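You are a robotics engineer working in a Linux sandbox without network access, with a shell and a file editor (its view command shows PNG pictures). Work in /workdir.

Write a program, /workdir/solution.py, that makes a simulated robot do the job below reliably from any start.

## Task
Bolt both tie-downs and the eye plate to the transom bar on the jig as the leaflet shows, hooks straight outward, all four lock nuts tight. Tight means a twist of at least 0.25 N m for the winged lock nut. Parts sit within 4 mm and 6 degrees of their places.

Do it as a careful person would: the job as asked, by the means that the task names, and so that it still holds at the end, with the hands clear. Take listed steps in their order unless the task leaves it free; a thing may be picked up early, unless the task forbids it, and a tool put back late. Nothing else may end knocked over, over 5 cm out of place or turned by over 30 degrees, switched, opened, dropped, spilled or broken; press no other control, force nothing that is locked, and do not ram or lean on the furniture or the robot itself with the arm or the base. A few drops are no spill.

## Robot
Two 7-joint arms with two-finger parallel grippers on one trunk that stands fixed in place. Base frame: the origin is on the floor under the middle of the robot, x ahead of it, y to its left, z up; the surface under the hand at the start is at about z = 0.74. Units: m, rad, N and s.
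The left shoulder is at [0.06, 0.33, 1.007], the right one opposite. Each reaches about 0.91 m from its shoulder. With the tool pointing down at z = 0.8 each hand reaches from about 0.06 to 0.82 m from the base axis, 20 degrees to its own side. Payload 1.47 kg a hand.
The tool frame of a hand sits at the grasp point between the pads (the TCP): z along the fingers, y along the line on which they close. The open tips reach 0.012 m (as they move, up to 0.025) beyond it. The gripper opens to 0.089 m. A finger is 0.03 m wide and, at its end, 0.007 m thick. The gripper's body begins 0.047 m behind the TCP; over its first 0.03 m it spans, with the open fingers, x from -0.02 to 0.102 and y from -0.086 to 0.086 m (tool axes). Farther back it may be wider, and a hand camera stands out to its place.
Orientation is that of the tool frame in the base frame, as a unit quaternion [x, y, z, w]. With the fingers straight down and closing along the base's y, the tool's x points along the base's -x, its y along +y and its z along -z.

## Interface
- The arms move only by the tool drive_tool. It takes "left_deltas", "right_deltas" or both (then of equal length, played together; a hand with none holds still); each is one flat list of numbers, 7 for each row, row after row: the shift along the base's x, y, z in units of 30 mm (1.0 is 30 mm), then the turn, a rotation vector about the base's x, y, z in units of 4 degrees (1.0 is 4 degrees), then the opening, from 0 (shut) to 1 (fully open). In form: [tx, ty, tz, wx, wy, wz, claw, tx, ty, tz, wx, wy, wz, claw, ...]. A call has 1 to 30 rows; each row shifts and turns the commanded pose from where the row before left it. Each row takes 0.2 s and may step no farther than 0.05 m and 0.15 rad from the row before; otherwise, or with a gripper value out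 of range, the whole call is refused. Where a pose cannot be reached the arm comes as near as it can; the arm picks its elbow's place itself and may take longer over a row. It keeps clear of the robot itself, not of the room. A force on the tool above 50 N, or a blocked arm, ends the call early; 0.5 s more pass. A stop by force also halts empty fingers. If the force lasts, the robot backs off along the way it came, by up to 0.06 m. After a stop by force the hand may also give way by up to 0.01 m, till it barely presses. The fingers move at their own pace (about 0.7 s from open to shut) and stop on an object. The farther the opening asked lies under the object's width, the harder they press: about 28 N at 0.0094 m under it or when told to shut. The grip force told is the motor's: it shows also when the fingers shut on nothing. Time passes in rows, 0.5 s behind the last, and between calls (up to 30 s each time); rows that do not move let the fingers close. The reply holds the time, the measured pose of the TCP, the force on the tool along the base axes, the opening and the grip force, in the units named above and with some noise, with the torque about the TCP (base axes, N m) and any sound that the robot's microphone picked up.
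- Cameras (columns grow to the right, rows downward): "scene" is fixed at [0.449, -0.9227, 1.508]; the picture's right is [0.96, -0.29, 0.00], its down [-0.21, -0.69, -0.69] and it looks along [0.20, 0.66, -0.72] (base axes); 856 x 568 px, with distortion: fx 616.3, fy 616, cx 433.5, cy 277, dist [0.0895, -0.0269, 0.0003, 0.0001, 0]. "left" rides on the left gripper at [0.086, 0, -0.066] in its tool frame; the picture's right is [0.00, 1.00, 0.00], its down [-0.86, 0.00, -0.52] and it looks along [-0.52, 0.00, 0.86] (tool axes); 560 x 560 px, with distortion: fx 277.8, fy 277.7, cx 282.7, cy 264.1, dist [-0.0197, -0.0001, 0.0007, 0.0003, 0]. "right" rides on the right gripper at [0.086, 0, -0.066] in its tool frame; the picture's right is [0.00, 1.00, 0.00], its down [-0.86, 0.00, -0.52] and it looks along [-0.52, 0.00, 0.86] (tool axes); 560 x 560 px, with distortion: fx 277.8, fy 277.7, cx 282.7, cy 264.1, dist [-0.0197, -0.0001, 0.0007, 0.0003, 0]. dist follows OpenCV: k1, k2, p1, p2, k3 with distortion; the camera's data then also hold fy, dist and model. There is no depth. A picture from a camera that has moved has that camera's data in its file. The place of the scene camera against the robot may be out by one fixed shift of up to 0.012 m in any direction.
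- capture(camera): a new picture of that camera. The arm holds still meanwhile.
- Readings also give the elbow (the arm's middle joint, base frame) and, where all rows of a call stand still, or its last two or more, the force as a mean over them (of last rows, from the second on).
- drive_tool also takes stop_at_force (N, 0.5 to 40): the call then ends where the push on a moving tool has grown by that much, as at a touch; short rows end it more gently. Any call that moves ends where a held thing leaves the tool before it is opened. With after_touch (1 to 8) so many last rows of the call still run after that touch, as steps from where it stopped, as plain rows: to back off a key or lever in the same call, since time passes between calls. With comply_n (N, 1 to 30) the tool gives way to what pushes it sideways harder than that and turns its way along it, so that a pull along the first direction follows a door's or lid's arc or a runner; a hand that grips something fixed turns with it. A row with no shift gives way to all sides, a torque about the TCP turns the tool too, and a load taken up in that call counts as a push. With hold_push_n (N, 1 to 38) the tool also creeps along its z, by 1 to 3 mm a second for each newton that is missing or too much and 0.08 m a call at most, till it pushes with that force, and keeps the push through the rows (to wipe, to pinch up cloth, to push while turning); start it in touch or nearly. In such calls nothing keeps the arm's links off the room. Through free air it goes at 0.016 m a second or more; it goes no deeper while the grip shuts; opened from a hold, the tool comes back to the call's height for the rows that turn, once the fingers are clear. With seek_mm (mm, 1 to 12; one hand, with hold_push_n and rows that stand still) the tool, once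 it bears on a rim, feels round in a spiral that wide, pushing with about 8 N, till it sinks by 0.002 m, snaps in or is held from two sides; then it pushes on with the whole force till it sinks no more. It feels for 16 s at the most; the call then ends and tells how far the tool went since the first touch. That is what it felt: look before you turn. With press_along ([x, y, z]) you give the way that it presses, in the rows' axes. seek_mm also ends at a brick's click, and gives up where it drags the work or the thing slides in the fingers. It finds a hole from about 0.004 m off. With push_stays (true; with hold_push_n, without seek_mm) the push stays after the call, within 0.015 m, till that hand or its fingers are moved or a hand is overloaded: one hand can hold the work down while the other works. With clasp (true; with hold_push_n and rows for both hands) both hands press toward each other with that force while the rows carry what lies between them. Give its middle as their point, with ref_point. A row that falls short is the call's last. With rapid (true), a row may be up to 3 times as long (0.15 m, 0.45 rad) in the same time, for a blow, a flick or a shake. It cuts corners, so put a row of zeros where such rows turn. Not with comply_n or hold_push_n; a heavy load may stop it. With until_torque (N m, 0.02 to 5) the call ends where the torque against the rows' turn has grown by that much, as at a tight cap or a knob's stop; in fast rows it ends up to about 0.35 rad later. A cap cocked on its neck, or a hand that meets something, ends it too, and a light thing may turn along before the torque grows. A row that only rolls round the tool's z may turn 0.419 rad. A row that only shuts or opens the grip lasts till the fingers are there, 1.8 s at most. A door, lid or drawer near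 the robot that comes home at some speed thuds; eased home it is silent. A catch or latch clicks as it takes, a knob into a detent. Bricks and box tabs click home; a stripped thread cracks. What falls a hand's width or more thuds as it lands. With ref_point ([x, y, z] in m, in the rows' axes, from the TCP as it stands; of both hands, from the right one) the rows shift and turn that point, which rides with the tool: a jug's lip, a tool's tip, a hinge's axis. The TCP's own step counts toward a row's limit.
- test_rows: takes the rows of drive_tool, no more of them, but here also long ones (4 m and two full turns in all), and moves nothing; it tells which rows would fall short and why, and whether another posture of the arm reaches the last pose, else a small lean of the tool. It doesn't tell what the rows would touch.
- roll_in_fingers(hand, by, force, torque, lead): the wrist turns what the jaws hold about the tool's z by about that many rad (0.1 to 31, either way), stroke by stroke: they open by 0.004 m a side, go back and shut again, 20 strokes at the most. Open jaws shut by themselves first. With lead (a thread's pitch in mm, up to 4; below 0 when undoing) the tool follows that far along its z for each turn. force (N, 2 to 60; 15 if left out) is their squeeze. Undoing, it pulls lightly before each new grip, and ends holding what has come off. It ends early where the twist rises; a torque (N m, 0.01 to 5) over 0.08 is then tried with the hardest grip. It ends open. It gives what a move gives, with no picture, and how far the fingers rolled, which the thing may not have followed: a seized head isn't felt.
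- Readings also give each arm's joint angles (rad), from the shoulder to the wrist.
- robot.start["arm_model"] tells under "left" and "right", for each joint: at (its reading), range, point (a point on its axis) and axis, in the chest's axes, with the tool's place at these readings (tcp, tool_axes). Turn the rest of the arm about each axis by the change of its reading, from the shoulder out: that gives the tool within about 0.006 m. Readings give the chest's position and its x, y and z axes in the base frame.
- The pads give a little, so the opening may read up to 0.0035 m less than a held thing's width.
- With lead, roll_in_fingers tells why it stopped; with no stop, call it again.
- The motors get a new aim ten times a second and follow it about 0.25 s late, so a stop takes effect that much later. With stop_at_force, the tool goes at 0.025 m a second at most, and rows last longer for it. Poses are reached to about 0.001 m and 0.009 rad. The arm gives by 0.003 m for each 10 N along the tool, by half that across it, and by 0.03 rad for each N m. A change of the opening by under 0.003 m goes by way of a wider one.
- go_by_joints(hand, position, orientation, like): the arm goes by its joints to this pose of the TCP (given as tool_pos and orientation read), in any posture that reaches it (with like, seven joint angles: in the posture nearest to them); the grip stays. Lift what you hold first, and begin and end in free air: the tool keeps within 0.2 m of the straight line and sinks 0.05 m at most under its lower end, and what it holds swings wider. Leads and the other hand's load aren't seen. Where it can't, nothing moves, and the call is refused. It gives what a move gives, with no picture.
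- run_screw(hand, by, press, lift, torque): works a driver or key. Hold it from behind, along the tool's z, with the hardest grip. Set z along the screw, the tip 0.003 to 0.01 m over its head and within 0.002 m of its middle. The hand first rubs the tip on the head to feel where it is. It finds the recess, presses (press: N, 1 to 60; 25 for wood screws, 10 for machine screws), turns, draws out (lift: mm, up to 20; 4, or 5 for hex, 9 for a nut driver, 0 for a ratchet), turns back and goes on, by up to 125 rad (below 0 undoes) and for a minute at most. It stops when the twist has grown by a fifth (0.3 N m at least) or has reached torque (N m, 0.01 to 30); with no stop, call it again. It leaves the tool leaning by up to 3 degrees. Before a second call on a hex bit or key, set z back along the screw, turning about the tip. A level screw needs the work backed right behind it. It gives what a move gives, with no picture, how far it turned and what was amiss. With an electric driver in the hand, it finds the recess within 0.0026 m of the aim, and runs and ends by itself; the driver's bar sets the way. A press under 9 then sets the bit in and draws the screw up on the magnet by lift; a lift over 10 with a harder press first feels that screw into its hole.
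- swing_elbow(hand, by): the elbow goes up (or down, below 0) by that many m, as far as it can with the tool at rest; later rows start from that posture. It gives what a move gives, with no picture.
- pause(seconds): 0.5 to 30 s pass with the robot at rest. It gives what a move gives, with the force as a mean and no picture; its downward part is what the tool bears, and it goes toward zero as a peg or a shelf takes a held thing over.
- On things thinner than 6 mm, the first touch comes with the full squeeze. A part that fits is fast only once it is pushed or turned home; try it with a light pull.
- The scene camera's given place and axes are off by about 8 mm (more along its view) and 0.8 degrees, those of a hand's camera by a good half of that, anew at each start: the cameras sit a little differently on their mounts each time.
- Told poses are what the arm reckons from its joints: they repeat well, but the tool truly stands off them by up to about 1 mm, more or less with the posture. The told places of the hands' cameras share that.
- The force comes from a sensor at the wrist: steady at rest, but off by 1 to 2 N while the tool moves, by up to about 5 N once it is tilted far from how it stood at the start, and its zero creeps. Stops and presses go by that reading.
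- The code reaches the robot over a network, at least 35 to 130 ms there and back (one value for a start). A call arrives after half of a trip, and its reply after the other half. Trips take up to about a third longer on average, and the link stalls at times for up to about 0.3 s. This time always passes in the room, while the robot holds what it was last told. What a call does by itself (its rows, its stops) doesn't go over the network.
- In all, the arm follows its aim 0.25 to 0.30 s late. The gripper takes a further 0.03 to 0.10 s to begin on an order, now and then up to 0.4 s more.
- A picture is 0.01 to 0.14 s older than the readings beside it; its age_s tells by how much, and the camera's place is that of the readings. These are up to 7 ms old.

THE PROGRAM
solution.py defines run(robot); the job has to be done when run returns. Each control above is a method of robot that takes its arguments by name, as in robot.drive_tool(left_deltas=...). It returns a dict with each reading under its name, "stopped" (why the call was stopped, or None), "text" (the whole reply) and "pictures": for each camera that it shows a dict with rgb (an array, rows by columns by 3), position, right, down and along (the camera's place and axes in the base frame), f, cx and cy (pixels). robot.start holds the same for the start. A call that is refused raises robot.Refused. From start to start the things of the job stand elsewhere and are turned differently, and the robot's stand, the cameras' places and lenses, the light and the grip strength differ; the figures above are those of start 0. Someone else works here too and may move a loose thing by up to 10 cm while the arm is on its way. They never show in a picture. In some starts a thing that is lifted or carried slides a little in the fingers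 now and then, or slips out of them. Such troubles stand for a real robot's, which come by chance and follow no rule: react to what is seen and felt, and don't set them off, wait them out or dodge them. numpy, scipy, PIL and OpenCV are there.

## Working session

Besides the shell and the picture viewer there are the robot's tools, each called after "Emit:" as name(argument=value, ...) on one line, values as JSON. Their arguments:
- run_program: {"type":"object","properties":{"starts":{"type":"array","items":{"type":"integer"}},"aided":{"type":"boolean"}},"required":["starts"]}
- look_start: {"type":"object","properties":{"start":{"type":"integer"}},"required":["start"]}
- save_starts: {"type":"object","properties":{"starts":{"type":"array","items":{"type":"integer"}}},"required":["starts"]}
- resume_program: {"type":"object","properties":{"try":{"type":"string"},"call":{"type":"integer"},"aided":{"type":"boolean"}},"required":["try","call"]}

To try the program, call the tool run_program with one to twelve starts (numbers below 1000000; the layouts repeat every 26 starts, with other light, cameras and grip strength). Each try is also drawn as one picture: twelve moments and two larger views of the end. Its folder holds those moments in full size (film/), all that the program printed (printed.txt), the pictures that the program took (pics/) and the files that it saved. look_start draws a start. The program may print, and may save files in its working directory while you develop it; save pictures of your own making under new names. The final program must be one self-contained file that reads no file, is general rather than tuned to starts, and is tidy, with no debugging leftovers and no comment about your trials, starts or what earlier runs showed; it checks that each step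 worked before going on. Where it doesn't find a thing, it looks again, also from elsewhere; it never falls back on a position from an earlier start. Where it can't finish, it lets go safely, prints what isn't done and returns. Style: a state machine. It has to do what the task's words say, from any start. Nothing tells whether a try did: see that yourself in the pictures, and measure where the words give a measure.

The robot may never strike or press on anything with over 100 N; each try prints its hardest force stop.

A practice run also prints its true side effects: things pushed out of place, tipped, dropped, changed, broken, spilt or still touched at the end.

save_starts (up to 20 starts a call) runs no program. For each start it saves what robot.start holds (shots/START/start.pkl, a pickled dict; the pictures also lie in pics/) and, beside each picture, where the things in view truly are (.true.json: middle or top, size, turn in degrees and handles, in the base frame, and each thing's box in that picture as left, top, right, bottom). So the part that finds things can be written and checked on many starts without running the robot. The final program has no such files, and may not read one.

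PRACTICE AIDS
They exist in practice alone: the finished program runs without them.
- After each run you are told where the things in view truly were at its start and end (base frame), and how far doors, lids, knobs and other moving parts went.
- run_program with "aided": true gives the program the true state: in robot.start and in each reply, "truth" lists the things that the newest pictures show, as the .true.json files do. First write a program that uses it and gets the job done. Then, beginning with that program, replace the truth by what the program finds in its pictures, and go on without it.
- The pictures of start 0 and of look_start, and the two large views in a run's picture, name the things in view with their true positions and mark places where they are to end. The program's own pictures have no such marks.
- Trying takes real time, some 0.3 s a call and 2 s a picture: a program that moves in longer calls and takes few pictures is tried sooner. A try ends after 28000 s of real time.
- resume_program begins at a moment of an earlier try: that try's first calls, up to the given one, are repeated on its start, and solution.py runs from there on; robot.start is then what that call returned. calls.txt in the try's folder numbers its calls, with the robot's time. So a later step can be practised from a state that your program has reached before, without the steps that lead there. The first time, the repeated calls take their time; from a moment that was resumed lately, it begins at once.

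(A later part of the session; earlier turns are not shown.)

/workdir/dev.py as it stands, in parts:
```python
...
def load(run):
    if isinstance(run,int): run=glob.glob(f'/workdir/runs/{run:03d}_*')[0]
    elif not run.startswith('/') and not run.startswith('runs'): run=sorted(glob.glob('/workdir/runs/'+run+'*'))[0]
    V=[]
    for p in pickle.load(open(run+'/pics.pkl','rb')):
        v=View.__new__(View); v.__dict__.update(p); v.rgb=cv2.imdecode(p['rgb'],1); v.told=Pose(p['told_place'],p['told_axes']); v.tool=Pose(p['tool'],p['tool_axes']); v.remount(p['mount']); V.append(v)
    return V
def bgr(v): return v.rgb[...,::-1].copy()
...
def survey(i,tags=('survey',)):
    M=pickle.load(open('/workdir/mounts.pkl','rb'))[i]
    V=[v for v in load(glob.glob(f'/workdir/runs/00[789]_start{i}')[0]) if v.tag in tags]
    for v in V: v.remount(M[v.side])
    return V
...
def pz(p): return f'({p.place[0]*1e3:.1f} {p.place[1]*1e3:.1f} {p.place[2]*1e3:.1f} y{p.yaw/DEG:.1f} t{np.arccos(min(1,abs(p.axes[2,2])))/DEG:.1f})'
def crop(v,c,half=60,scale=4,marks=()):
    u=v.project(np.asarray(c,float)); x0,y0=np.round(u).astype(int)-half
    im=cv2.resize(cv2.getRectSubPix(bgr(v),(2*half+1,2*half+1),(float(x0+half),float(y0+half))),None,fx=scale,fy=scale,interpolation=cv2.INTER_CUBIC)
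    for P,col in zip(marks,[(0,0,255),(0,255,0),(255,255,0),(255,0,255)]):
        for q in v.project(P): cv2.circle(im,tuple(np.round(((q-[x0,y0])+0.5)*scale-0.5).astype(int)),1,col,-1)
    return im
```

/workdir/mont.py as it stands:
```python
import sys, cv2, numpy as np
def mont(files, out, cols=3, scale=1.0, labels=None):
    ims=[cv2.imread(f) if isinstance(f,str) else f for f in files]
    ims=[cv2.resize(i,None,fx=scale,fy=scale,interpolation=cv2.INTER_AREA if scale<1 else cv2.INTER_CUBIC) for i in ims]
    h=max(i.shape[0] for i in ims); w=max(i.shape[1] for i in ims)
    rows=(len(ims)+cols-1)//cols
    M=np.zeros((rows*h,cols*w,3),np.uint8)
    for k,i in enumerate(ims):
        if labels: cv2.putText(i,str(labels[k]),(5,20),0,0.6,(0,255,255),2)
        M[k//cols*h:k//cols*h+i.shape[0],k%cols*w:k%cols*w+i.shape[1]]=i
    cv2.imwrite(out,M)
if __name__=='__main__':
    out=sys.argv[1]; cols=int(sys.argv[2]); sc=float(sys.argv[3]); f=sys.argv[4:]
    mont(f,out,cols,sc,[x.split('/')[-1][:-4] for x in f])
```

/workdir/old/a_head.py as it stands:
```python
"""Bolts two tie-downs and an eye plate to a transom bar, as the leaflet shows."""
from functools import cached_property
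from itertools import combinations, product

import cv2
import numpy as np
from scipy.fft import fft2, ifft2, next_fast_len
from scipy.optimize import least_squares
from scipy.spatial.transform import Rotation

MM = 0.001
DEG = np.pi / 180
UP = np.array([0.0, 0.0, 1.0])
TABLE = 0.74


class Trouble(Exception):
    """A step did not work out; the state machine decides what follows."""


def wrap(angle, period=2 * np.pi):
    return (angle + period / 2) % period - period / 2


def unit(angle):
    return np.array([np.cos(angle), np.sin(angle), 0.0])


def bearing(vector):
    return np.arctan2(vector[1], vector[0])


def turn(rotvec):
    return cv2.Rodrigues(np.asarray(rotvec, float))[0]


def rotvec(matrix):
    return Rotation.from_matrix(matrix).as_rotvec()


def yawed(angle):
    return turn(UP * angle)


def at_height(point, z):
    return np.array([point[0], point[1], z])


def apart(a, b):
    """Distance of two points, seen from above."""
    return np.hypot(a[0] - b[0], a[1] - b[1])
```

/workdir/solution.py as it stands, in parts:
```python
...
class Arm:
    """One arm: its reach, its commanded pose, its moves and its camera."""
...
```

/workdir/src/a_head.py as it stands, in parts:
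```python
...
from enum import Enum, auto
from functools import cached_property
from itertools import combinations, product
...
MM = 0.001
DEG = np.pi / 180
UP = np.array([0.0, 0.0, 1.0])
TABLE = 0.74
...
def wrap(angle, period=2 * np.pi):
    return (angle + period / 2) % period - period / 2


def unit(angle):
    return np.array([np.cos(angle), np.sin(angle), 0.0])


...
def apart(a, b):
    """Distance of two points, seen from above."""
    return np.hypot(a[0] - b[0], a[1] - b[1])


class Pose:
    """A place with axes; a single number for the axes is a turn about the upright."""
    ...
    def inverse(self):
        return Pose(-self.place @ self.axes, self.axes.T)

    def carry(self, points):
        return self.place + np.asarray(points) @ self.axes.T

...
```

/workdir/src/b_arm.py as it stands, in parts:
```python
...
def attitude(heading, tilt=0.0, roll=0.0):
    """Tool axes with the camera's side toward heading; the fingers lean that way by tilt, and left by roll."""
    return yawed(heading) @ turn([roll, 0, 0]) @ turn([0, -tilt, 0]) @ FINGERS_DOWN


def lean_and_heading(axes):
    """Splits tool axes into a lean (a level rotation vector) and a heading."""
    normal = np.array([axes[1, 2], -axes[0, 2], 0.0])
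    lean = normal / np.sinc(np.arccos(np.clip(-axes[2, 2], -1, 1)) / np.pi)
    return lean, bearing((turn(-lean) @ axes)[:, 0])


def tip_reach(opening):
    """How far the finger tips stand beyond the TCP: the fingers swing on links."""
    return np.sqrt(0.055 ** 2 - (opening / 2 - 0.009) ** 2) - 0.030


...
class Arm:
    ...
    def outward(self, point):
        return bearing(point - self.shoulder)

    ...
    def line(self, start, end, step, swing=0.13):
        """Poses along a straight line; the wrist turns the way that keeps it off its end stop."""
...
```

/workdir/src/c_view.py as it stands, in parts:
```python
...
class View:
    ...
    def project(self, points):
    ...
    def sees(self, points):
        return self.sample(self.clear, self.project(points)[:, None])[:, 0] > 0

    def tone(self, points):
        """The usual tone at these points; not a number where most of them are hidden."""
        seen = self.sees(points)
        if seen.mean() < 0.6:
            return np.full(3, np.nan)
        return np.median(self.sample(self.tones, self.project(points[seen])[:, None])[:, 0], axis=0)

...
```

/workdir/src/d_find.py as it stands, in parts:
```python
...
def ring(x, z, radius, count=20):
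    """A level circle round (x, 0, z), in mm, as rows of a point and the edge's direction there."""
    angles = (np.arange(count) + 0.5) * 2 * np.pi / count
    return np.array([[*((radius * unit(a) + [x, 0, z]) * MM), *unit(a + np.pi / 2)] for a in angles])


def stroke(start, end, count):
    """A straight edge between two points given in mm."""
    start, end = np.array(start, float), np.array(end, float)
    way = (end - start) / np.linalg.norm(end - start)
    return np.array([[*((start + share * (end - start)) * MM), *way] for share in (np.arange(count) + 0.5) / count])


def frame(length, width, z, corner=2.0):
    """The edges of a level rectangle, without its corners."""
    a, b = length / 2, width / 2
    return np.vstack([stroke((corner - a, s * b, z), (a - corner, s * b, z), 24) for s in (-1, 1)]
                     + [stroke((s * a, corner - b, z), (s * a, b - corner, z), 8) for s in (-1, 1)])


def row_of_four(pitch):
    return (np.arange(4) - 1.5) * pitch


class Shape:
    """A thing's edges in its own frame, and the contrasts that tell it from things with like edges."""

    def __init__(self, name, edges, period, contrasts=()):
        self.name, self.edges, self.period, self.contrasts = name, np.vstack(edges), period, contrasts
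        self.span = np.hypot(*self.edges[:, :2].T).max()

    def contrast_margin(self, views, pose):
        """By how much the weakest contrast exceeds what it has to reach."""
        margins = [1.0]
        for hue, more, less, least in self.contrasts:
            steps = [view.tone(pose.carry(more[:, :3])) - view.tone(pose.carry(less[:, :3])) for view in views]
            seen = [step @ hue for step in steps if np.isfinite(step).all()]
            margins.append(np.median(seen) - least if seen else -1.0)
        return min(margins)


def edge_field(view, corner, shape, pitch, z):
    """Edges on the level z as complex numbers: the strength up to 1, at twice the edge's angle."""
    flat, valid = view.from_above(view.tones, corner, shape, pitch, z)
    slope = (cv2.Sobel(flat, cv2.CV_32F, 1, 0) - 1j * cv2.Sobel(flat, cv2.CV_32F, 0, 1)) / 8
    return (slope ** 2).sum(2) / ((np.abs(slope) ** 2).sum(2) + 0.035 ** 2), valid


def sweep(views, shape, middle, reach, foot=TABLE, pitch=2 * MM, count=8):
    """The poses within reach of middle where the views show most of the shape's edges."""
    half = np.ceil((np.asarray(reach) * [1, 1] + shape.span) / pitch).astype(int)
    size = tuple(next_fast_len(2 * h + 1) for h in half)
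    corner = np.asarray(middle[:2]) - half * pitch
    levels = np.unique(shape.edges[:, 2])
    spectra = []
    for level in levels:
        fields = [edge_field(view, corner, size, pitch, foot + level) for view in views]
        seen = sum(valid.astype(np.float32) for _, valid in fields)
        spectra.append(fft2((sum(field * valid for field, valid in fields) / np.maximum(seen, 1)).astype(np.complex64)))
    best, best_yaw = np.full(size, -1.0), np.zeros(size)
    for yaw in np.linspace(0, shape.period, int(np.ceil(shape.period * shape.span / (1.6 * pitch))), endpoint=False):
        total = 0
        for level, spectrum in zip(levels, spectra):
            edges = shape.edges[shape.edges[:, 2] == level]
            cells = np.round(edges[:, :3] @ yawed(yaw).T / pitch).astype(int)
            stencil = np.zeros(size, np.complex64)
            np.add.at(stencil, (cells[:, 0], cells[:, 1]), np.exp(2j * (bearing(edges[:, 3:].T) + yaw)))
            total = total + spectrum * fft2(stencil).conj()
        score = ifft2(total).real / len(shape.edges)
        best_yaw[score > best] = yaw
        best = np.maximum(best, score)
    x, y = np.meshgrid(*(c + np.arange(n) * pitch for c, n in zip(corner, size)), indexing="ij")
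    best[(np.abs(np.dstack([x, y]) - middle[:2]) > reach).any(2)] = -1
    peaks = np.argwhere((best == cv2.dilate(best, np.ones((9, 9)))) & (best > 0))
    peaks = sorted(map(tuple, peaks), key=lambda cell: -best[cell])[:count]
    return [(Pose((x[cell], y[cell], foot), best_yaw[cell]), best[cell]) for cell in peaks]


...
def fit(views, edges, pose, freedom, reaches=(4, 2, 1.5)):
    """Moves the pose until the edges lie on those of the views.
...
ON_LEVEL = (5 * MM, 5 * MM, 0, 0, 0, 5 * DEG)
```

```bash
cd /workdir; cat > src/e_parts.py <<'E'
# ---------------------------------------------------------------- the parts (sizes in mm)


def block(x, y, z):
    """A box between the given bounds; a single number stands for both sides of zero."""
    return np.array([(-bound, bound) if np.ndim(bound) == 0 else bound for bound in (x, y, z)]).T * MM


def hexagon(x, z, across_flats):
    corners = [unit(angle) * across_flats / np.sqrt(3) + [x, 0, z] for angle in np.arange(30, 391, 60) * DEG]
    return np.vstack([stroke(a + 0.15 * (b - a), b + 0.15 * (a - b), 4) for a, b in zip(corners, corners[1:])])


@dataclass
class Grasp:
    """The tool's pose in a part's frame, and the width between the pads there."""
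    tool: Pose
    width: float
    room: float
    effort: float
    mounts: bool


def pinch(tips, width, heading, tilt, roll=0.0, room=12, effort=0.0, mounts=True):
    """The grasp that has the middle of the finger tips at tips."""
    axes = attitude(heading * DEG, tilt * DEG, roll * DEG)
    place = np.array(tips) * MM - axes[:, 2] * tip_reach(width * MM)
    return Grasp(Pose(place, axes), width * MM, room * MM, effort, mounts)


def pinch_at(spot, width, heading, tilt, depth, aside=0.0, **rest):
    """The grasp that has the spot depth behind the tips, and aside from the pads' middle toward their low side."""
    axes = attitude(heading * DEG, tilt * DEG)
    return pinch(np.array(spot) + depth * axes[:, 2] + aside * axes[:, 0], width, heading, tilt, **rest)


def pinch_across(x, width, top, low, heading, tilt, roll, **rest):
    """A grasp across a box that lies along x. Rolled, it holds between one side and the far upper edge."""
    low += 15 * np.sin(tilt * DEG) + 10 * np.sin(abs(roll) * DEG)
    span = width * np.cos(roll * DEG) + (top - low) * np.sin(abs(roll) * DEG)
    way = np.sign(roll * np.cos(heading * DEG))
    tips = (x, way * (span * np.cos(roll * DEG) - width) / 2, low + span / 2 * np.sin(abs(roll) * DEG))
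    return pinch(tips, span, heading, tilt, roll, **rest)


@dataclass(eq=False)
class Kind:
    """A sort of thing: how it looks, what room it takes, how it may be held and where it belongs on the jig."""
    name: str
    shape: Shape
    blocks: list
    grasps: list = ()
    seats: list = ()
    turns: int = 1
    entry: float = 0.0


def seats_at(xs, z, yaws=(0, 0, 0, 0)):
    return [Pose(np.array([x, 0, z]) * MM, yaw) for x, yaw in zip(xs, yaws)]


def washer(name, radius, z):
    grasps = [pinch_at((0, 0, 1), 2 * radius, heading, tilt, 4, tilt / 5, room=9, effort=abs(tilt - 20) / 20)
              for heading in range(0, 360, 10) for tilt in (0, 10, 20, 30, 40)]
    return Kind(name, Shape([ring(0, 2, radius, 32), ring(0, 2, 5.85, 16)], 0.0),
                [block(0.9 * radius, 0.9 * radius, (0, 2))], grasps, seats_at(HOLES, z), 36, (BOLT_TOP - z) * MM)


def rack(name, length, width, top, rings, pitch, peg_top):
    edges = [frame(length, width, top)] + [ring(x, *rings) for x in row_of_four(pitch)]
    pegs = [block((x - 5, x + 5), 5, (0, peg_top)) for x in row_of_four(pitch)]
    return Kind(name, Shape(edges, np.pi), [block(length / 2, width / 2, (0, top))] + pegs)


LIGHT = np.ones(3) / 3
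HOLES = np.array([-120.0, -48.0, 48.0, 120.0])
BOSS_TOP, BOLT_FOOT, BOLT_TOP, BAR_TOP = 18.8, 12.5, 75.5, 58.8

JIG = Kind("jig", Shape([frame(338, 58, 7.5)] + [ring(x, BOSS_TOP, 13.3) for x in HOLES], np.pi),
           [block(169, 29, (0, 7.5))] + [block((x - 13, x + 13), 13, (0, BOSS_TOP)) for x in HOLES])
BOLT_RACK = rack("bolt rack", 171, 41, 10.5, (10.5, 9.6), 42, 10.5)
WIDE_RACK = rack("rack of wide washers", 197, 38, 6, (21, 16), 50, 25)
GOLD_RACK = rack("rack of gold washers", 167, 38, 6, (21, 12), 43, 25)

BOLT = Kind("bolt", Shape([hexagon(0, 6, 14.3), ring(0, 63, 3.6, 16)], np.pi / 3),
            [block(8, 8, (0, 6)), block(4.75, 4.75, (0, 63))],
            [pinch_at((0, 0, 48), 9.5, heading, tilt, 12, effort=abs(tilt - 20) / 20)
             for heading in range(0, 360, 10) for tilt in (0, 10, 20, 30, 40)],
            seats_at(HOLES, BOLT_FOOT), 6, (BOSS_TOP - BOLT_FOOT) * MM)
WIDE = washer("wide washer", 16, BOSS_TOP)
GOLD = washer("gold washer", 12, BAR_TOP + 3)
BAR = Kind("bar", Shape([frame(520, 50, 38)] + [ring(x, 38, 5.4, 12) for x in HOLES], np.pi),
           [block(260, 25, (0, 38))],
           [pinch_across(-14 * np.tan(tilt * DEG) * -np.cos(heading * DEG), 50, 38, 6, heading, tilt, roll, room=16,
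                         effort=abs(roll) / 10 + tilt / 30)
            for heading in (0, 180) for tilt in (0, 10, 20, 30) for roll in (0, -10, 10, -18, 18, -25, 25)],
           seats_at([0], BOSS_TOP + 2), 2, (BOLT_TOP - BOSS_TOP - 2) * MM)
EYE = Kind("eye plate", Shape([frame(132, 40, 3, 9)] + [ring(x, 3, 5.4, 12) for x in HOLES[1:3]], np.pi),
           [block(66, 20, (0, 3)), block(3.5, 18, (0, 41))],
           [pinch_at((0, 0, 28), 7, heading, tilt, 14, room=16, effort=abs(tilt - 20) / 20)
            for heading in (90, 270) for tilt in (0, 10, 20, 30, 40, 50)]
           + [pinch_at((0, 0, 20), 36, heading, tilt, 8, effort=tilt / 20, mounts=False)
              for heading in (0, 180) for tilt in (0, 15, 30, 40, 50)],
           seats_at([0], BAR_TOP), 2, (BOLT_TOP - BAR_TOP) * MM)
TIE = Kind("tie-down",
           Shape([stroke((-18, -16, 3), (-18, 16, 3), 10), ring(0, 3, 5.4, 14)]
                 + [stroke((-12, y, 3), (36, y, 3), 14) for y in (-22, 22)], 2 * np.pi,
                 [(ring(8, 3, 16), ring(84, 50, 12), 0.35), (ring(30, 0, 60), ring(84, 50, 12), 0.17)]),
           [block((-18, 47), 22, (0, 3)), block((47, 147), 28, (0, 62)), block((147, 198), 20, (0, 35))],
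           [pinch_across(93 + 12 * np.tan(tilt * DEG) * np.cos(heading * DEG), 56, 60, 18, heading, tilt, roll,
                         room=14, effort=abs(roll) / 10 + tilt / 30, mounts=heading == 180 and roll == 0)
            for heading in (0, 180) for tilt in (0, 10, 20, 30, 40) for roll in (0, -12, 12, -22, 22, -30, 30)],
           seats_at(HOLES[[0, 3]], BAR_TOP, (np.pi, 0)), 1, (BOLT_TOP - BAR_TOP) * MM)
NUT = Kind("wing nut",
           Shape([ring(0, 12, 8.5, 16), ring(0, 12, 6.7, 12)]
                 + [stroke((s * 14, y, 22), (s * 21, y, 22), 4) for s in (-1, 1) for y in (-2.15, 2.15)], np.pi,
                 [(ring(0, 12, 7.6), ring(0, 12, 2), 0.15)]),
           [block(8.5, 8.5, (0, 12)), block(21, 2.2, (0, 22))],
           [pinch_at((0, 0, 8), 17, heading, tilt, 4.5, tilt / 4, effort=tilt / 10, mounts=tilt <= 20)
            for heading in (0, 180) for tilt in (0, 10, 20, 30, 45)],
           seats_at(HOLES, BAR_TOP + 5), 36, (BOLT_TOP - BAR_TOP - 5) * MM)

STOCK = ((BOLT_RACK, BOLT, 42, 6), (WIDE_RACK, WIDE, 50, 19), (GOLD_RACK, GOLD, 43, 19))
LEAFLET_ORDER = (BOLT, WIDE, BAR, EYE, TIE, GOLD, NUT)
E
python3 - <<'E'
s=open('/workdir/src/d_find.py').read()
s=s.replace('''    def __init__(self, name, edges, period, contrasts=()):
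        self.name, self.edges, self.period, self.contrasts = name, np.vstack(edges), period, contrasts''','''    def __init__(self, edges, period, contrasts=()):
        self.edges, self.period, self.contrasts = np.vstack(edges), period, contrasts''')
a=s.index('    def contrast_margin'); b=s.index('def edge_field')
s=s[:a]+'''    def looks_right(self, views, pose):
        for lighter, darker, least in self.contrasts:
            steps = np.array([view.tone(pose.carry(lighter[:, :3])) - view.tone(pose.carry(darker[:, :3]))
                              for view in views])
            if np.isnan(steps).all() or np.nanmedian(steps) < least:
                return False
        return True


'''+s[b:]
s=s.replace("for yaw in np.linspace(0, shape.period, int(np.ceil(shape.period * shape.span / (1.6 * pitch))), endpoint=False):","for yaw in np.linspace(0, shape.period, 1 + int(shape.period * shape.span / (1.6 * pitch)), endpoint=False):")
open('/workdir/src/d_find.py','w').write(s)
s=open('/workdir/src/c_view.py').read()
s=s.replace('''"""The usual tone at these points; not a number where most of them are hidden."""''','''"""How light it is at these points; not a number where most of them are hidden."""''')
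s=s.replace("return np.full(3, np.nan)","return np.nan").replace("[:, None])[:, 0], axis=0)","[:, None]).mean(2))")
open('/workdir/src/c_view.py','w').write(s)
E
sed -i '/^LIGHT = /d' src/e_parts.py
cat > src/f_plan.py <<'E'
# ---------------------------------------------------------------- room and reach


@dataclass(eq=False)
class Thing:
    """One thing on the bench, where it was last seen."""
    kind: Kind
    pose: Pose
    rack: object = None
    seat: int = None

    def distance(self, points):
        """How far the nearest of the points is from the thing; below zero inside it."""
        local = self.pose.inverse.carry(points)
        gaps = [np.maximum(low - local, local - high) for low, high in self.kind.blocks]
        return min((np.linalg.norm(np.maximum(gap, 0), axis=1) + np.minimum(gap.max(1), 0)).min() for gap in gaps)


def fill(low, high, spacing):
    """Points on the faces of a box."""
    ticks = [np.linspace(a, b, 2 + int((b - a) / spacing)) for a, b in zip(low, high)]
    points = np.array(np.meshgrid(*ticks)).reshape(3, -1).T
    return points[((points == low) | (points == high)).any(1)]


@cache
def part_hull(kind):
    return np.vstack([fill(*bounds, 9 * MM) for bounds in kind.blocks])


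@cache
def hand_hull(opening):
    """Points on the fingers, their links, the gripper's body and the camera, in the tool's frame."""
    gap, tip = opening / 2, tip_reach(opening)
    outline = [(gap, tip - 0.038), (gap, tip), (gap + 0.007, tip), (gap + 0.034, tip - 0.061), (0.045, -0.091)]
    profile = np.vstack([np.linspace(a, b, 1 + int(np.ceil(apart(a, b) / 0.007))) for a, b in zip(outline, outline[1:])])
    fingers = [(x, side * y, z) for x in np.linspace(-0.015, 0.015, 5) for side in (-1, 1) for y, z in profile]
    bodies = [block((-20, 102), 28, (-85, -47)), block((-42, 42), 52, (-150, -77))]
    return np.vstack([fingers] + [fill(*bounds, 14 * MM) for bounds in bodies])


def clearance(points, things):
    """How far the points keep from the things, up to 30 mm."""
    low, high = points.min(0) - 0.03, points.max(0) + 0.03
    least = 0.03
    for thing in things:
        corners = thing.pose.carry(part_hull(thing.kind))
        if (corners.max(0) > low).all() and (corners.min(0) < high).all():
            least = min(least, thing.distance(points))
    return least


def strain(arm, tool, rise):
    """How hard it is for the arm to stand at the pose and to rise from it; infinite where it cannot."""
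    spare, spin = min(arm.spare(tool), arm.spare(tool + rise * UP)), abs(arm.spin(tool))
    if spare < 0 or spin > 160 * DEG:
        return np.inf
    return (max(0.0, 0.035 - spare) / 0.012) ** 2 + (spin / (100 * DEG)) ** 2


def crowding(tool, opening, things):
    """How tight the room is for the hand on its way down to the pose; infinite where it would touch."""
    hull = tool.carry(hand_hull(round(opening, 3)))
    room = min(clearance(hull + rise * UP, things) for rise in (0.0, 0.025))
    if room < 1.5 * MM or hull[:, 2].min() < TABLE + MM:
        return np.inf
    return (max(0.0, 8 * MM - room) / (4 * MM)) ** 2


@dataclass
class Plan:
    """One carry: which arm takes the thing how, and where the thing is to stand afterwards."""
    arm: Arm
    grasp: Grasp
    goal: Pose
    seat: int
    cost: float


def pick_options(arms, thing, others, mounting):
    """The ways to take the thing where it lies, as (cost, arm, grasp), the easiest first."""
    options = [(grasp.effort + strain(arm, thing.pose @ grasp.tool, 0.025), arm, grasp)
               for arm in arms for grasp in thing.kind.grasps if grasp.mounts or not mounting]
    for cost, arm, grasp in sorted(options, key=lambda option: option[0]):
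        if cost < np.inf:
            cost += crowding(thing.pose @ grasp.tool, grasp.width + grasp.room, others)
        if cost < np.inf:
            yield cost, arm, grasp


def best_goal(arm, grasp, goals, rise, others):
    """The easiest of the goals for a thing in this grasp, as (cost, goal)."""
    best = (np.inf, None)
    for cost, goal in sorted(((strain(arm, goal @ grasp.tool, rise), goal) for goal in goals), key=lambda g: g[0]):
        if cost >= best[0]:
            break
        cost += crowding(goal @ grasp.tool, grasp.width + 6 * MM, others)
        best = min(best, (cost, goal), key=lambda g: g[0])
    return best


def seat_poses(jig, kind, seat):
    return [jig.pose @ kind.seats[seat] @ Pose((0, 0, 0), 2 * np.pi * k / kind.turns) for k in range(kind.turns)]


def plan_mounting(arms, thing, jig, seat, others):
    """The easiest way to carry the thing straight to its seat, or None."""
    goals = seat_poses(jig, thing.kind, seat)
    best = None
    for cost, arm, grasp in pick_options(arms, thing, others, True):
        if best and cost > best.cost:
            break
        more, goal = best_goal(arm, grasp, goals, thing.kind.entry + 6 * MM, others)
        if cost + more < (best.cost if best else np.inf):
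            best = Plan(arm, grasp, goal, seat, cost + more)
    return best
E
sed -i 's/from functools import cached_property/from functools import cache, cached_property/' src/a_head.py
cat > src/g_bench.py <<'E'
# ---------------------------------------------------------------- what is on the bench

BENCH_MIDDLE, BENCH_REACH = np.array([0.73, -0.05, TABLE]), np.array([0.25, 0.68])
EXPECTED = ((JIG, 1, 0.6), (BAR, 1, 0.6), (WIDE_RACK, 1, 0.68), (GOLD_RACK, 1, 0.64), (TIE, 2, 0.7), (EYE, 1, 0.7),
            (BOLT_RACK, 1, 0.55), (NUT, 4, 0.5))


class Bench:
    """The things that have been found, and the looking for them."""

    def __init__(self):
        self.things = []

    def of(self, kind):
        return [thing for thing in self.things if thing.kind is kind]

    def besides(self, thing):
        return [other for other in self.things if other is not thing]

    @property
    def jig(self):
        return self.of(JIG)[0]

    def missing(self):
        return [kind for kind, count, _ in EXPECTED if len(self.of(kind)) < count]

    def taken(self, kind, pose, others):
        """Whether another known thing already stands where this one would."""
        middle = pose.carry(np.array([kind.blocks[0].mean(0)]))
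        return any(other.distance(middle) < 4 * MM for other in others)

    def take_stock(self, views):
        """Adds the things that the views show and that are still missing."""
        for kind, count, least in EXPECTED:
            if len(self.of(kind)) == count:
                continue
            pitch = 1.25 * MM if kind is NUT else 2 * MM
            for pose, score in sweep(views, kind.shape, BENCH_MIDDLE, BENCH_REACH, pitch=pitch, count=12):
                if len(self.of(kind)) == count or score < least:
                    break
                if not self.taken(kind, pose, self.things) and kind.shape.looks_right(views, pose):
                    self.add(Thing(kind, fit(views, kind.shape.edges, pose, ON_LEVEL)[0]))

    def add(self, thing):
        """Notes a thing and, for a rack, the four parts that stand in it."""
        self.things.append(thing)
        if thing.kind is JIG and np.sin(thing.pose.yaw) < 0:
            thing.pose = thing.pose @ Pose((0, 0, 0), np.pi)
        for rack_kind, kind, pitch, z in STOCK:
            if thing.kind is rack_kind:
                self.things += [Thing(kind, thing.pose @ Pose(np.array([x, 0, z]) * MM), thing)
                                for x in row_of_four(pitch)]
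E
cat > t.py <<'E'
from dev import *
import multiprocessing as mp
cv2.setNumThreads(1)
def job(i):
    V=survey(i); B=Bench(); t=time.time(); B.take_stock(V)
    if B.missing(): print(i,[k.name for k in B.missing()])
    return [(t.kind.name,t.pose.place,t.pose.yaw) for t in B.things if t.rack is None]
with mp.Pool(2) as p: R=p.map(job,range(26))
pickle.dump(R,open('benches.pkl','wb'))
E
time python3 t.py
cat >> dev.py <<'E'
class FakeLink:
    def __init__(s,i=0): s.now=pickle.load(open(f'/workdir/shots/{i}/start.pkl','rb'))
def bench(i):
    B=Bench(); K={k.name:k for k,_,_ in EXPECTED}
    for n,p,y in pickle.load(open('/workdir/benches.pkl','rb'))[i]: B.add(Thing(K[n],Pose(p,y)))
    return B
def fake_arms(): L=FakeLink(); return [Arm(L,'left'),Arm(L,'right')]
E
cat > t2.py <<'E'
from dev import *
import multiprocessing as mp
def job(i):
    B=bench(i); A=fake_arms(); s=f'{i:2d}'; t0=time.time()
    for K in LEAFLET_ORDER:
        s+=' | '+K.name[:3]
        for k,t in enumerate(sorted(B.of(K),key=lambda t:t.pose.place[1])):
            p=plan_mounting(A,t,B.jig,k,B.besides(t))
            s+=' --' if p is None else f' {p.arm.side[0]}{np.arccos(-p.grasp.tool.axes[2,2])/DEG:.0f}:{p.cost:.0f}'
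            t.pose=B.jig.pose@K.seats[k]
    return s+f' {time.time()-t0:.0f}s'
with mp.Pool(2) as p: print('\n'.join(p.map(job,range(26))))
E
time python3 t2.py
```

```text
1 ['tie-down']
Still running in the background as job /tmp/bash_jobs.1000/e1de0258341b (pid 2346).
real	2m13.751s
user	3m53.512s
sys	0m11.280s
```

```bash
cd /workdir; kill -- -$(cat /tmp/bash_jobs.1000/e1de0258341b/pid); sed -i 's/^with mp.Pool.*/import cProfile,pstats; cProfile.run("print(job(0))","p.out"); pstats.Stats("p.out").sort_stats("cumtime").print_stats(12)/' t2.py; timeout 200 python3 t2.py | cut -c1-220; python3 - <<'E'
import pickle,numpy as np
np.set_printoptions(precision=2,suppress=True)
print(np.array(pickle.load(open('/workdir/cands.pkl','rb'))[1]['TIE'])); print(pickle.load(open('/workdir/benches.pkl','rb'))[1])
E
```

```text
 0 | bol r20:0 r20:0 r20:0 l20:0 | wid r20:1 r20:1 l20:1 l20:1 | bar r25:4 | eye r30:1 | tie -- l0:2 | gol -- -- -- -- | win r0:3 r0:2 -- -- 61s
Wed Dec 23 19:12:11 2026    p.out

         22454194 function calls (21928790 primitive calls) in 60.763 seconds

   Ordered by: cumulative time
   List reduced from 166 to 12 due to restriction <12>

   ncalls  tottime  percall  cumtime  percall filename:lineno(function)
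        1    0.000    0.000   60.763   60.763 {built-in method builtins.exec}
        1    0.000    0.000   60.763   60.763 <string>:1(<module>)
        1    0.001    0.001   60.763   60.763 /workdir/t2.py:3(job)
       20    0.005    0.000   60.758    3.038 /workdir/src/f_plan.py:106(plan_mounting)
    20720    0.061    0.000   58.532    0.003 /workdir/src/f_plan.py:61(crowding)
604260/78864    0.260    0.000   58.244    0.001 {built-in method builtins.min}
    62160    0.254    0.000   58.197    0.001 /workdir/src/f_plan.py:64(<genexpr>)
    41440    1.895    0.000   57.942    0.001 /workdir/src/f_plan.py:42(clearance)
      953    0.061    0.000   56.475    0.059 /workdir/src/f_plan.py:91(best_goal)
  4169908   36.375    0.000   36.375    0.000 {method 'reduce' of 'numpy.ufunc' objects}
   262698    4.585    0.000   34.854    0.000 /workdir/src/f_plan.py:12(distance)
   769406    3.064    0.000   27.385    0.000 /workdir/src/f_plan.py:16(<genexpr>)


[[ 0.65 -0.42  0.    0.97  0.97  0.97  0.4 ]
 [ 0.64 -0.28  0.65  0.95  0.92  0.29  0.01]
 [ 0.9   0.43  3.06  0.94  0.99  0.64  0.32]
 [ 0.72 -0.23 -2.49  0.87  0.88  0.   -0.09]
 [ 0.67  0.43 -1.63  0.77  0.72  0.16 -0.1 ]
 [ 0.54 -0.23  1.44  0.74  0.7   0.04 -0.19]]
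[('jig', array([ 0.68, -0.02,  0.74]), np.float64(1.5702554387852699)), ('bar', array([0.8 , 0.04, 0.74]), np.float64(1.493253457975841)), ('rack of wide washers', array([0.66, 0.35, 0.74]), np.float64(1.5157126976863966)), ('rack of gold washers', array([ 0.55, -0.17,  0.74]), np.float64(1.4415533827491485)), ('tie-down', array([ 0.65, -0.42,  0.74]), np.float64(0.0006288813031450749)), ('eye plate', array([ 0.68, -0.25,  0.74]), np.float64(0.6543876920072136)), ('bolt rack', array([0.59, 0.1 , 0.74]), np.float64(1.4285436238982339)), ('wing nut', array([ 0.67, -0.49,  0.74]), np.float64(2.058708128647293)), ('wing nut', array([ 0.59, -0.44,  0.74]), np.float64(1.514701649710511)), ('wing nut', array([ 0.9 , -0.26,  0.74]), np.float64(1.760578035559169)), ('wing nut', array([ 0.8 , -0.27,  0.74]), np.float64(0.9735899522934457))]
```

```bash
cd /workdir; cat > src/f_plan.py <<'E'
# ---------------------------------------------------------------- room and reach


@dataclass(eq=False)
class Thing:
    """One thing on the bench, where it was last seen."""
    kind: Kind
    pose: Pose
    rack: object = None
    seat: int = None


def fill(low, high, spacing):
    """Points on the faces of a box."""
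    ticks = [np.linspace(a, b, 2 + int((b - a) / spacing)) for a, b in zip(low, high)]
    points = np.array(np.meshgrid(*ticks)).reshape(3, -1).T
    return points[((points == low) | (points == high)).any(1)]


@cache
def part_hull(kind):
    return np.vstack([fill(*bounds, 9 * MM) for bounds in kind.blocks])


@cache
def hand_hull(opening):
    """Points on the fingers, their links, the gripper's body and the camera, in the tool's frame."""
    gap, tip = opening / 2, tip_reach(opening)
    outline = [(gap, tip - 0.038), (gap, tip), (gap + 0.007, tip), (gap + 0.034, tip - 0.061), (0.045, -0.091)]
    profile = np.vstack([np.linspace(a, b, 1 + int(apart(a, b) / 0.006)) for a, b in zip(outline, outline[1:])])
    fingers = [(x, side * y, z) for x in np.linspace(-0.015, 0.015, 5) for side in (-1, 1) for y, z in profile]
    bodies = [block((-20, 102), 28, (-85, -47)), block((-42, 42), 52, (-150, -77))]
    return np.vstack([fingers] + [fill(*bounds, 14 * MM) for bounds in bodies])


class Obstacles:
    """The boxes that some things take up."""

    def __init__(self, things):
        boxes = [(thing.pose, bounds) for thing in things for bounds in thing.kind.blocks]
        self.middles = np.array([pose.carry(bounds.mean(0)) for pose, bounds in boxes])
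        self.halves = np.array([(high - low) / 2 for _, (low, high) in boxes])
        self.axes = np.array([pose.axes for pose, _ in boxes])
        self.extents = (np.abs(self.axes) @ self.halves[..., None])[..., 0]
        self.top = (self.middles + self.extents)[:, 2].max()

    def clearance(self, points, enough=15 * MM):
        """How far the points keep from the boxes, up to what is enough; below zero inside one."""
        points = np.ascontiguousarray(points[points[:, 2] < self.top + enough].T)
        if not points.size:
            return enough
        near = ((self.middles + self.extents + enough > points.min(1))
                & (self.middles - self.extents - enough < points.max(1))).all(1)
        local = self.axes[near].transpose(0, 2, 1) @ (points - self.middles[near, :, None])
        gaps = np.abs(local) - self.halves[near, :, None]
        return (np.sqrt((np.maximum(gaps, 0) ** 2).sum(1)) + np.minimum(gaps.max(1), 0)).min(initial=enough)

    def crowding(self, tool, opening):
        """How tight the room is for the hand on its way down to the pose; infinite where it would touch."""
        hull = tool.carry(hand_hull(round(opening, 3)))
        room = self.clearance(np.vstack([hull, hull + 0.02 * UP]), 8 * MM)
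        if room < MM or hull[:, 2].min() < TABLE + MM:
            return np.inf
        return ((8 * MM - room) / (4 * MM)) ** 2


def strain(arm, tool, rise):
    """How hard it is for the arm to stand at the pose and to rise from it; infinite where it cannot."""
    spare = min(arm.spare(tool), arm.spare(tool + rise * UP))
    if spare < 0 or abs(spin := arm.spin(tool)) > 160 * DEG:
        return np.inf
    return (max(0.0, 0.035 - spare) / 0.012) ** 2 + (spin / (100 * DEG)) ** 2


@dataclass
class Plan:
    """One carry: which arm takes the thing how, and where the thing is to stand afterwards."""
    cost: float
    arm: Arm
    grasp: Grasp
    goal: Pose
    seat: int = None


def cheapest(options, extra):
    """The least of cost + extra(item) over (cost, item) pairs, with its item; extra is asked sparingly."""
    best = (np.inf, None)
    for cost, item in sorted(options, key=lambda option: option[0])[:60]:
        if cost >= best[0] - 0.1:
            break
        best = min(best, (cost + extra(item), item), key=lambda option: option[0])
    return best


def seat_poses(jig, kind, seat):
    return [jig.pose @ kind.seats[seat] @ Pose((0, 0, 0), 2 * np.pi * k / kind.turns) for k in range(kind.turns)]


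def plan_mounting(arms, thing, jig, seat, obstacles):
    """The easiest way to carry the thing straight to its seat, or None."""
    kind, options = thing.kind, []
    goals = seat_poses(jig, kind, seat)
    for arm, grasp in product(arms, kind.grasps):
        cost = grasp.effort + strain(arm, thing.pose @ grasp.tool, 0.025)
        if grasp.mounts and cost < np.inf:
            facing = arm.outward(goals[0].place) - lean_and_heading(grasp.tool.axes)[1]
            for goal in sorted(goals, key=lambda pose: abs(wrap(pose.yaw - facing)))[:5]:
                options.append((cost + strain(arm, goal @ grasp.tool, kind.entry + 6 * MM), (arm, grasp, goal)))

    def crowding(option):
        _, grasp, goal = option
        return (obstacles.crowding(thing.pose @ grasp.tool, grasp.width + grasp.room)
                + obstacles.crowding(goal @ grasp.tool + grasp.drop * UP, grasp.width + 6 * MM))

    cost, option = cheapest(options, crowding)
    return Plan(cost, *option, seat) if option else None
E
python3 - <<'E'
s=open('/workdir/src/e_parts.py').read()
s=s.replace('''    mounts: bool

''','''    mounts: bool

    @property
    def drop(self):
        """How high above a flat seat the part has to be let go, for the fingers to stay clear of that seat."""
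        return max(0.0, 2 * MM - self.tool.carry([(x, 0, tip_reach(self.width)) for x in (-0.015, 0.015)])[:, 2].min())

''',1)
open('/workdir/src/e_parts.py','w').write(s)
s=open('/workdir/src/g_bench.py').read()
s=s.replace("return any(other.distance(middle) < 4 * MM for other in others)","return bool(others) and Obstacles(others).clearance(middle) < 4 * MM")
s=s.replace("return [other for other in self.things if other is not thing]","return Obstacles([other for other in self.things if other is not thing])")
open('/workdir/src/g_bench.py','w').write(s)
E
sed -i 's/^import cProfile.*/with mp.Pool(2) as p: print("\\n".join(p.map(job,range(26))))/' t2.py; time timeout 400 python3 t2.py; cat > t.py <<'E'
from dev import *
V=survey(1)
for p,sc in sweep(V,TIE.shape,BENCH_MIDDLE,BENCH_REACH,count=6):
    print(pz(p),sc,[[round(float(v.tone(p.carry(a[:,:3]))-v.tone(p.carry(b[:,:3]))),2) for v in V] for a,b,_ in TIE.shape.contrasts])
E
python3 t.py
```

```text
 0 | bol r20:0 r20:0 r20:0 l20:0 | wid r20:0 r20:0 l20:1 l20:1 | bar r25:4 | eye r30:1 | tie -- l0:2 | gol r20:2 r20:2 l20:2 r20:2 | win r0:3 r0:2 -- -- 1s
 1 | bol r20:0 r20:0 r20:0 l20:0 | wid l30:1 l20:1 l20:1 l20:0 | bar l27:4 | eye -- | tie -- | gol -- l20:2 l20:2 l20:1 | win r0:1 r0:2 r10:11 -- 1s
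 2 | bol r20:0 r20:0 r20:0 r20:0 | wid r20:0 r20:0 l20:1 l20:0 | bar l38:11 | eye r40:1 | tie r0:9 l0:2 | gol r20:4 r20:2 l20:2 r20:2 | win r0:2 r0:1 r10:3 r10:6 1s
 3 | bol r20:0 r20:0 r20:0 l20:0 | wid r20:0 r30:1 l30:1 l20:1 | bar r27:8 | eye -- | tie r10:1 l30:10 | gol r20:2 r20:2 r20:2 r20:2 | win r0:1 r10:3 r10:2 -- 1s
 4 | bol r20:0 r20:0 r20:0 l20:0 | wid l20:1 l20:1 l20:0 l20:0 | bar l18:3 | eye r20:0 | tie -- l10:1 | gol l20:2 l20:2 l20:2 -- | win -- r10:2 -- -- 1s
 5 | bol r20:0 r20:0 r20:0 l20:0 | wid r20:0 r20:0 r20:0 l20:1 | bar r21:3 | eye r30:3 | tie -- l0:7 | gol r20:2 r20:2 r20:2 r20:2 | win -- r0:1 r0:3 -- 1s
 6 | bol r20:0 r20:0 r20:0 l20:0 | wid r20:0 l20:1 l20:1 l20:0 | bar l38:6 | eye r20:0 | tie -- l0:2 | gol r20:2 r20:2 l20:2 r20:2 | win r0:1 -- r10:4 -- 1s
 7 | bol r20:0 r20:0 r20:0 l20:0 | wid r20:1 l20:1 l20:1 l20:0 | bar r27:3 | eye r20:1 | tie -- l0:1 | gol r20:2 r20:2 l20:2 r20:2 | win r0:2 r0:3 -- -- 1s
 8 | bol r20:0 r20:0 r20:0 r20:0 | wid r20:0 r20:0 l20:1 l20:1 | bar r27:4 | eye r30:5 | tie -- l0:2 | gol r20:2 r20:2 l20:2 r20:2 | win r10:3 -- -- -- 1s
 9 | bol r20:0 r20:0 r20:0 l20:0 | wid r40:1 l20:1 l20:1 l20:0 | bar r32:5 | eye r20:0 | tie -- l40:3 | gol r20:3 r20:2 l20:2 r20:2 | win r0:2 r0:2 -- l0:2 1s
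10 | bol r20:0 r20:0 r20:0 r20:0 | wid r20:0 r20:0 l20:1 l20:1 | bar r14:3 | eye r40:1 | tie r10:2 -- | gol r20:2 r20:2 l20:2 r20:2 | win r0:2 r10:3 r0:3 r10:2 1s
11 | bol r20:0 r20:0 r20:0 l20:0 | wid r20:0 r20:1 l20:1 l20:0 | bar r32:11 | eye -- | tie -- l0:1 | gol -- -- r20:2 r20:2 | win r0:2 -- r0:11 -- 1s
12 | bol r20:0 r20:0 r20:0 l20:0 | wid l20:1 l20:1 l20:0 l20:0 | bar l32:12 | eye r20:1 | tie -- -- | gol l20:2 l20:2 l20:2 -- | win r0:2 r10:3 -- l0:1 1s
13 | bol r20:0 r20:0 r20:0 l20:0 | wid r30:1 l40:2 l20:1 l20:0 | bar -- | eye r20:0 | tie -- l30:4 | gol r20:3 r20:2 r20:2 r30:3 | win r0:2 r10:3 r10:6 -- 1s
14 | bol r20:0 r20:0 r20:0 l20:0 | wid r30:1 l20:1 l20:1 l20:0 | bar r27:4 | eye r20:1 | tie -- l10:1 | gol -- r20:2 r20:2 r20:2 | win r0:2 -- r10:2 -- 1s
15 | bol r20:0 r20:0 r20:0 r20:0 | wid r20:0 r20:0 r30:1 l20:1 | bar r32:7 | eye -- | tie -- -- | gol r20:2 r20:2 r20:2 r20:2 | win r0:1 r10:3 -- r10:9 1s
16 | bol r20:0 r20:0 r20:0 l20:0 | wid l20:1 l20:1 l20:0 l20:0 | bar l27:3 | eye r30:7 | tie r0:2 l0:2 | gol l20:2 l20:2 l20:2 -- | win r0:2 -- r10:7 -- 1s
17 | bol r20:0 r20:0 r20:0 r20:0 | wid r20:0 r20:0 l20:1 l20:1 | bar r32:10 | eye r20:0 | tie r0:8 l0:1 | gol r20:2 r20:2 l20:2 r20:2 | win r0:1 r0:2 -- r10:3 1s
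18 | bol r20:0 r20:0 r20:0 l20:0 | wid l40:2 l20:1 l20:1 l20:0 | bar r27:4 | eye r10:1 | tie -- -- | gol -- r20:5 r20:3 r20:2 | win r0:2 r10:3 -- l0:2 1s
19 | bol r20:0 r20:0 r20:0 l20:0 | wid r20:0 r20:0 l20:1 l20:0 | bar r27:4 | eye r20:1 | tie -- l40:3 | gol r20:2 l20:2 l20:2 r20:2 | win r0:1 r0:1 -- -- 1s
20 | bol r20:0 r20:0 r20:0 l20:0 | wid l20:1 l20:1 l20:0 l20:0 | bar l31:3 | eye r20:0 | tie r40:3 l30:2 | gol l20:2 r20:2 l20:3 -- | win r0:1 r10:3 l0:1 -- 1s
21 | bol r20:0 r20:0 r20:0 l20:0 | wid r20:0 r30:1 l20:1 l20:0 | bar r32:7 | eye -- | tie -- l10:2 | gol -- r20:2 l20:3 -- | win r10:4 -- -- -- 1s
22 | bol r20:0 r20:0 r20:0 l20:0 | wid r20:0 l20:1 l20:1 l20:0 | bar r18:3 | eye r40:1 | tie -- l0:2 | gol r20:2 r20:2 l20:2 r20:2 | win r0:2 -- r10:3 l0:2 1s
23 | bol r20:0 r20:0 r20:0 r20:0 | wid r20:0 r30:1 l20:1 l20:1 | bar r38:6 | eye -- | tie -- l30:6 | gol r20:2 r20:2 l20:2 r20:2 | win r0:2 -- -- r10:5 1s
24 | bol r20:0 r20:0 r20:0 r20:0 | wid r20:0 r20:0 r20:0 r20:0 | bar -- | eye r10:2 | tie -- -- | gol r20:2 r20:2 r20:2 r20:2 | win r0:1 r0:2 -- r10:4 1s
25 | bol r20:0 r20:0 r20:0 l20:0 | wid r20:0 l20:1 l20:1 l20:0 | bar r38:5 | eye -- | tie r0:3 l0:1 | gol r20:3 r20:2 r20:2 r20:2 | win r0:1 -- r10:5 r10:3 1s
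(650.0 -416.0 740.0 y0.0 t0.0) 0.9743776917457581 [[nan, nan, 1.07, 0.97, 0.75], [nan, nan, 0.41, 0.4, 0.36]]
(638.0 -282.0 740.0 y36.0 t0.0) 0.9516162872314453 [[nan, nan, 0.41, 0.3, 0.27], [nan, nan, 0.09, -0.34, -0.0]]
(904.0 428.0 740.0 y180.0 t0.0) 0.9385249018669128 [[0.13, 0.58, nan, nan, nan], [-0.22, 0.29, nan, nan, nan]]
(714.0 -224.0 740.0 y-144.0 t0.0) 0.8685572743415833 [[nan, nan, 0.07, -0.22, 0.14], [nan, nan, -0.04, -0.62, -0.09]]
(662.0 434.0 740.0 y-94.5 t0.0) 0.7696008086204529 [[0.26, -0.06, nan, nan, nan], [-0.2, -0.22, nan, nan, nan]]
(540.0 -230.0 740.0 y81.0 t0.0) 0.7390397787094116 [[nan, 0.06, nan, -0.06, -0.03], [nan, -0.13, nan, -0.25, -0.22]]
real	0m11.831s
user	0m21.552s
sys	0m0.136s
```

```bash
cd /workdir; cat > t.py <<'E'
from dev import *
ims=[]
# side-on orthoviews of tie-downs (plane y=+-28 of the part), best oblique views in the data
best=[]
for i in range(26):
    V=survey(i,('survey','cal','fing')); B=bench(i)
    for t in B.of(TIE):
        for v in V:
            c=t.pose.inverse.carry(v.place)-[0.093,0,0.03]
            if v.sees(t.pose.carry([[0.0,0,0.],[0.19,0,0.0],[.09,0,.06],[.09,0,0]])).all(): best.append((abs(c[1])/np.linalg.norm(c)/np.linalg.norm(c),i,v,t,np.sign(c[1])))
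    best=sorted(best,key=lambda b:-b[0])[:4]
for _,i,v,t,sg in best:
    res=0.0003; x,z=np.meshgrid(np.arange(-.03,.21,res),np.arange(.08,-.02,-res))
    P=t.pose.carry(np.dstack([x,0*x+sg*.028,z])); im=cv2.remap(bgr(v),v.project(P).astype(np.float32),None,cv2.INTER_CUBIC)
    im=(255*(im/255.)**0.6).astype(np.uint8)
    for k in range(-3,21): cv2.line(im,(int((k*.01+.03)/res),0),(int((k*.01+.03)/res),12 if k%5==0 else 5),(0,0,255))
    for k in range(0,8): cv2.line(im,(0,int((.08-k*.01)/res)),(12 if k%5==0 else 5,int((.08-k*.01)/res)),(0,0,255))
    ims+= [im,crop(v,t.pose.carry([.09,0,.02]),110,1.5)]
mont(ims,'view/a.png',2)
E
python3 t.py
```

```text
(no output)
```

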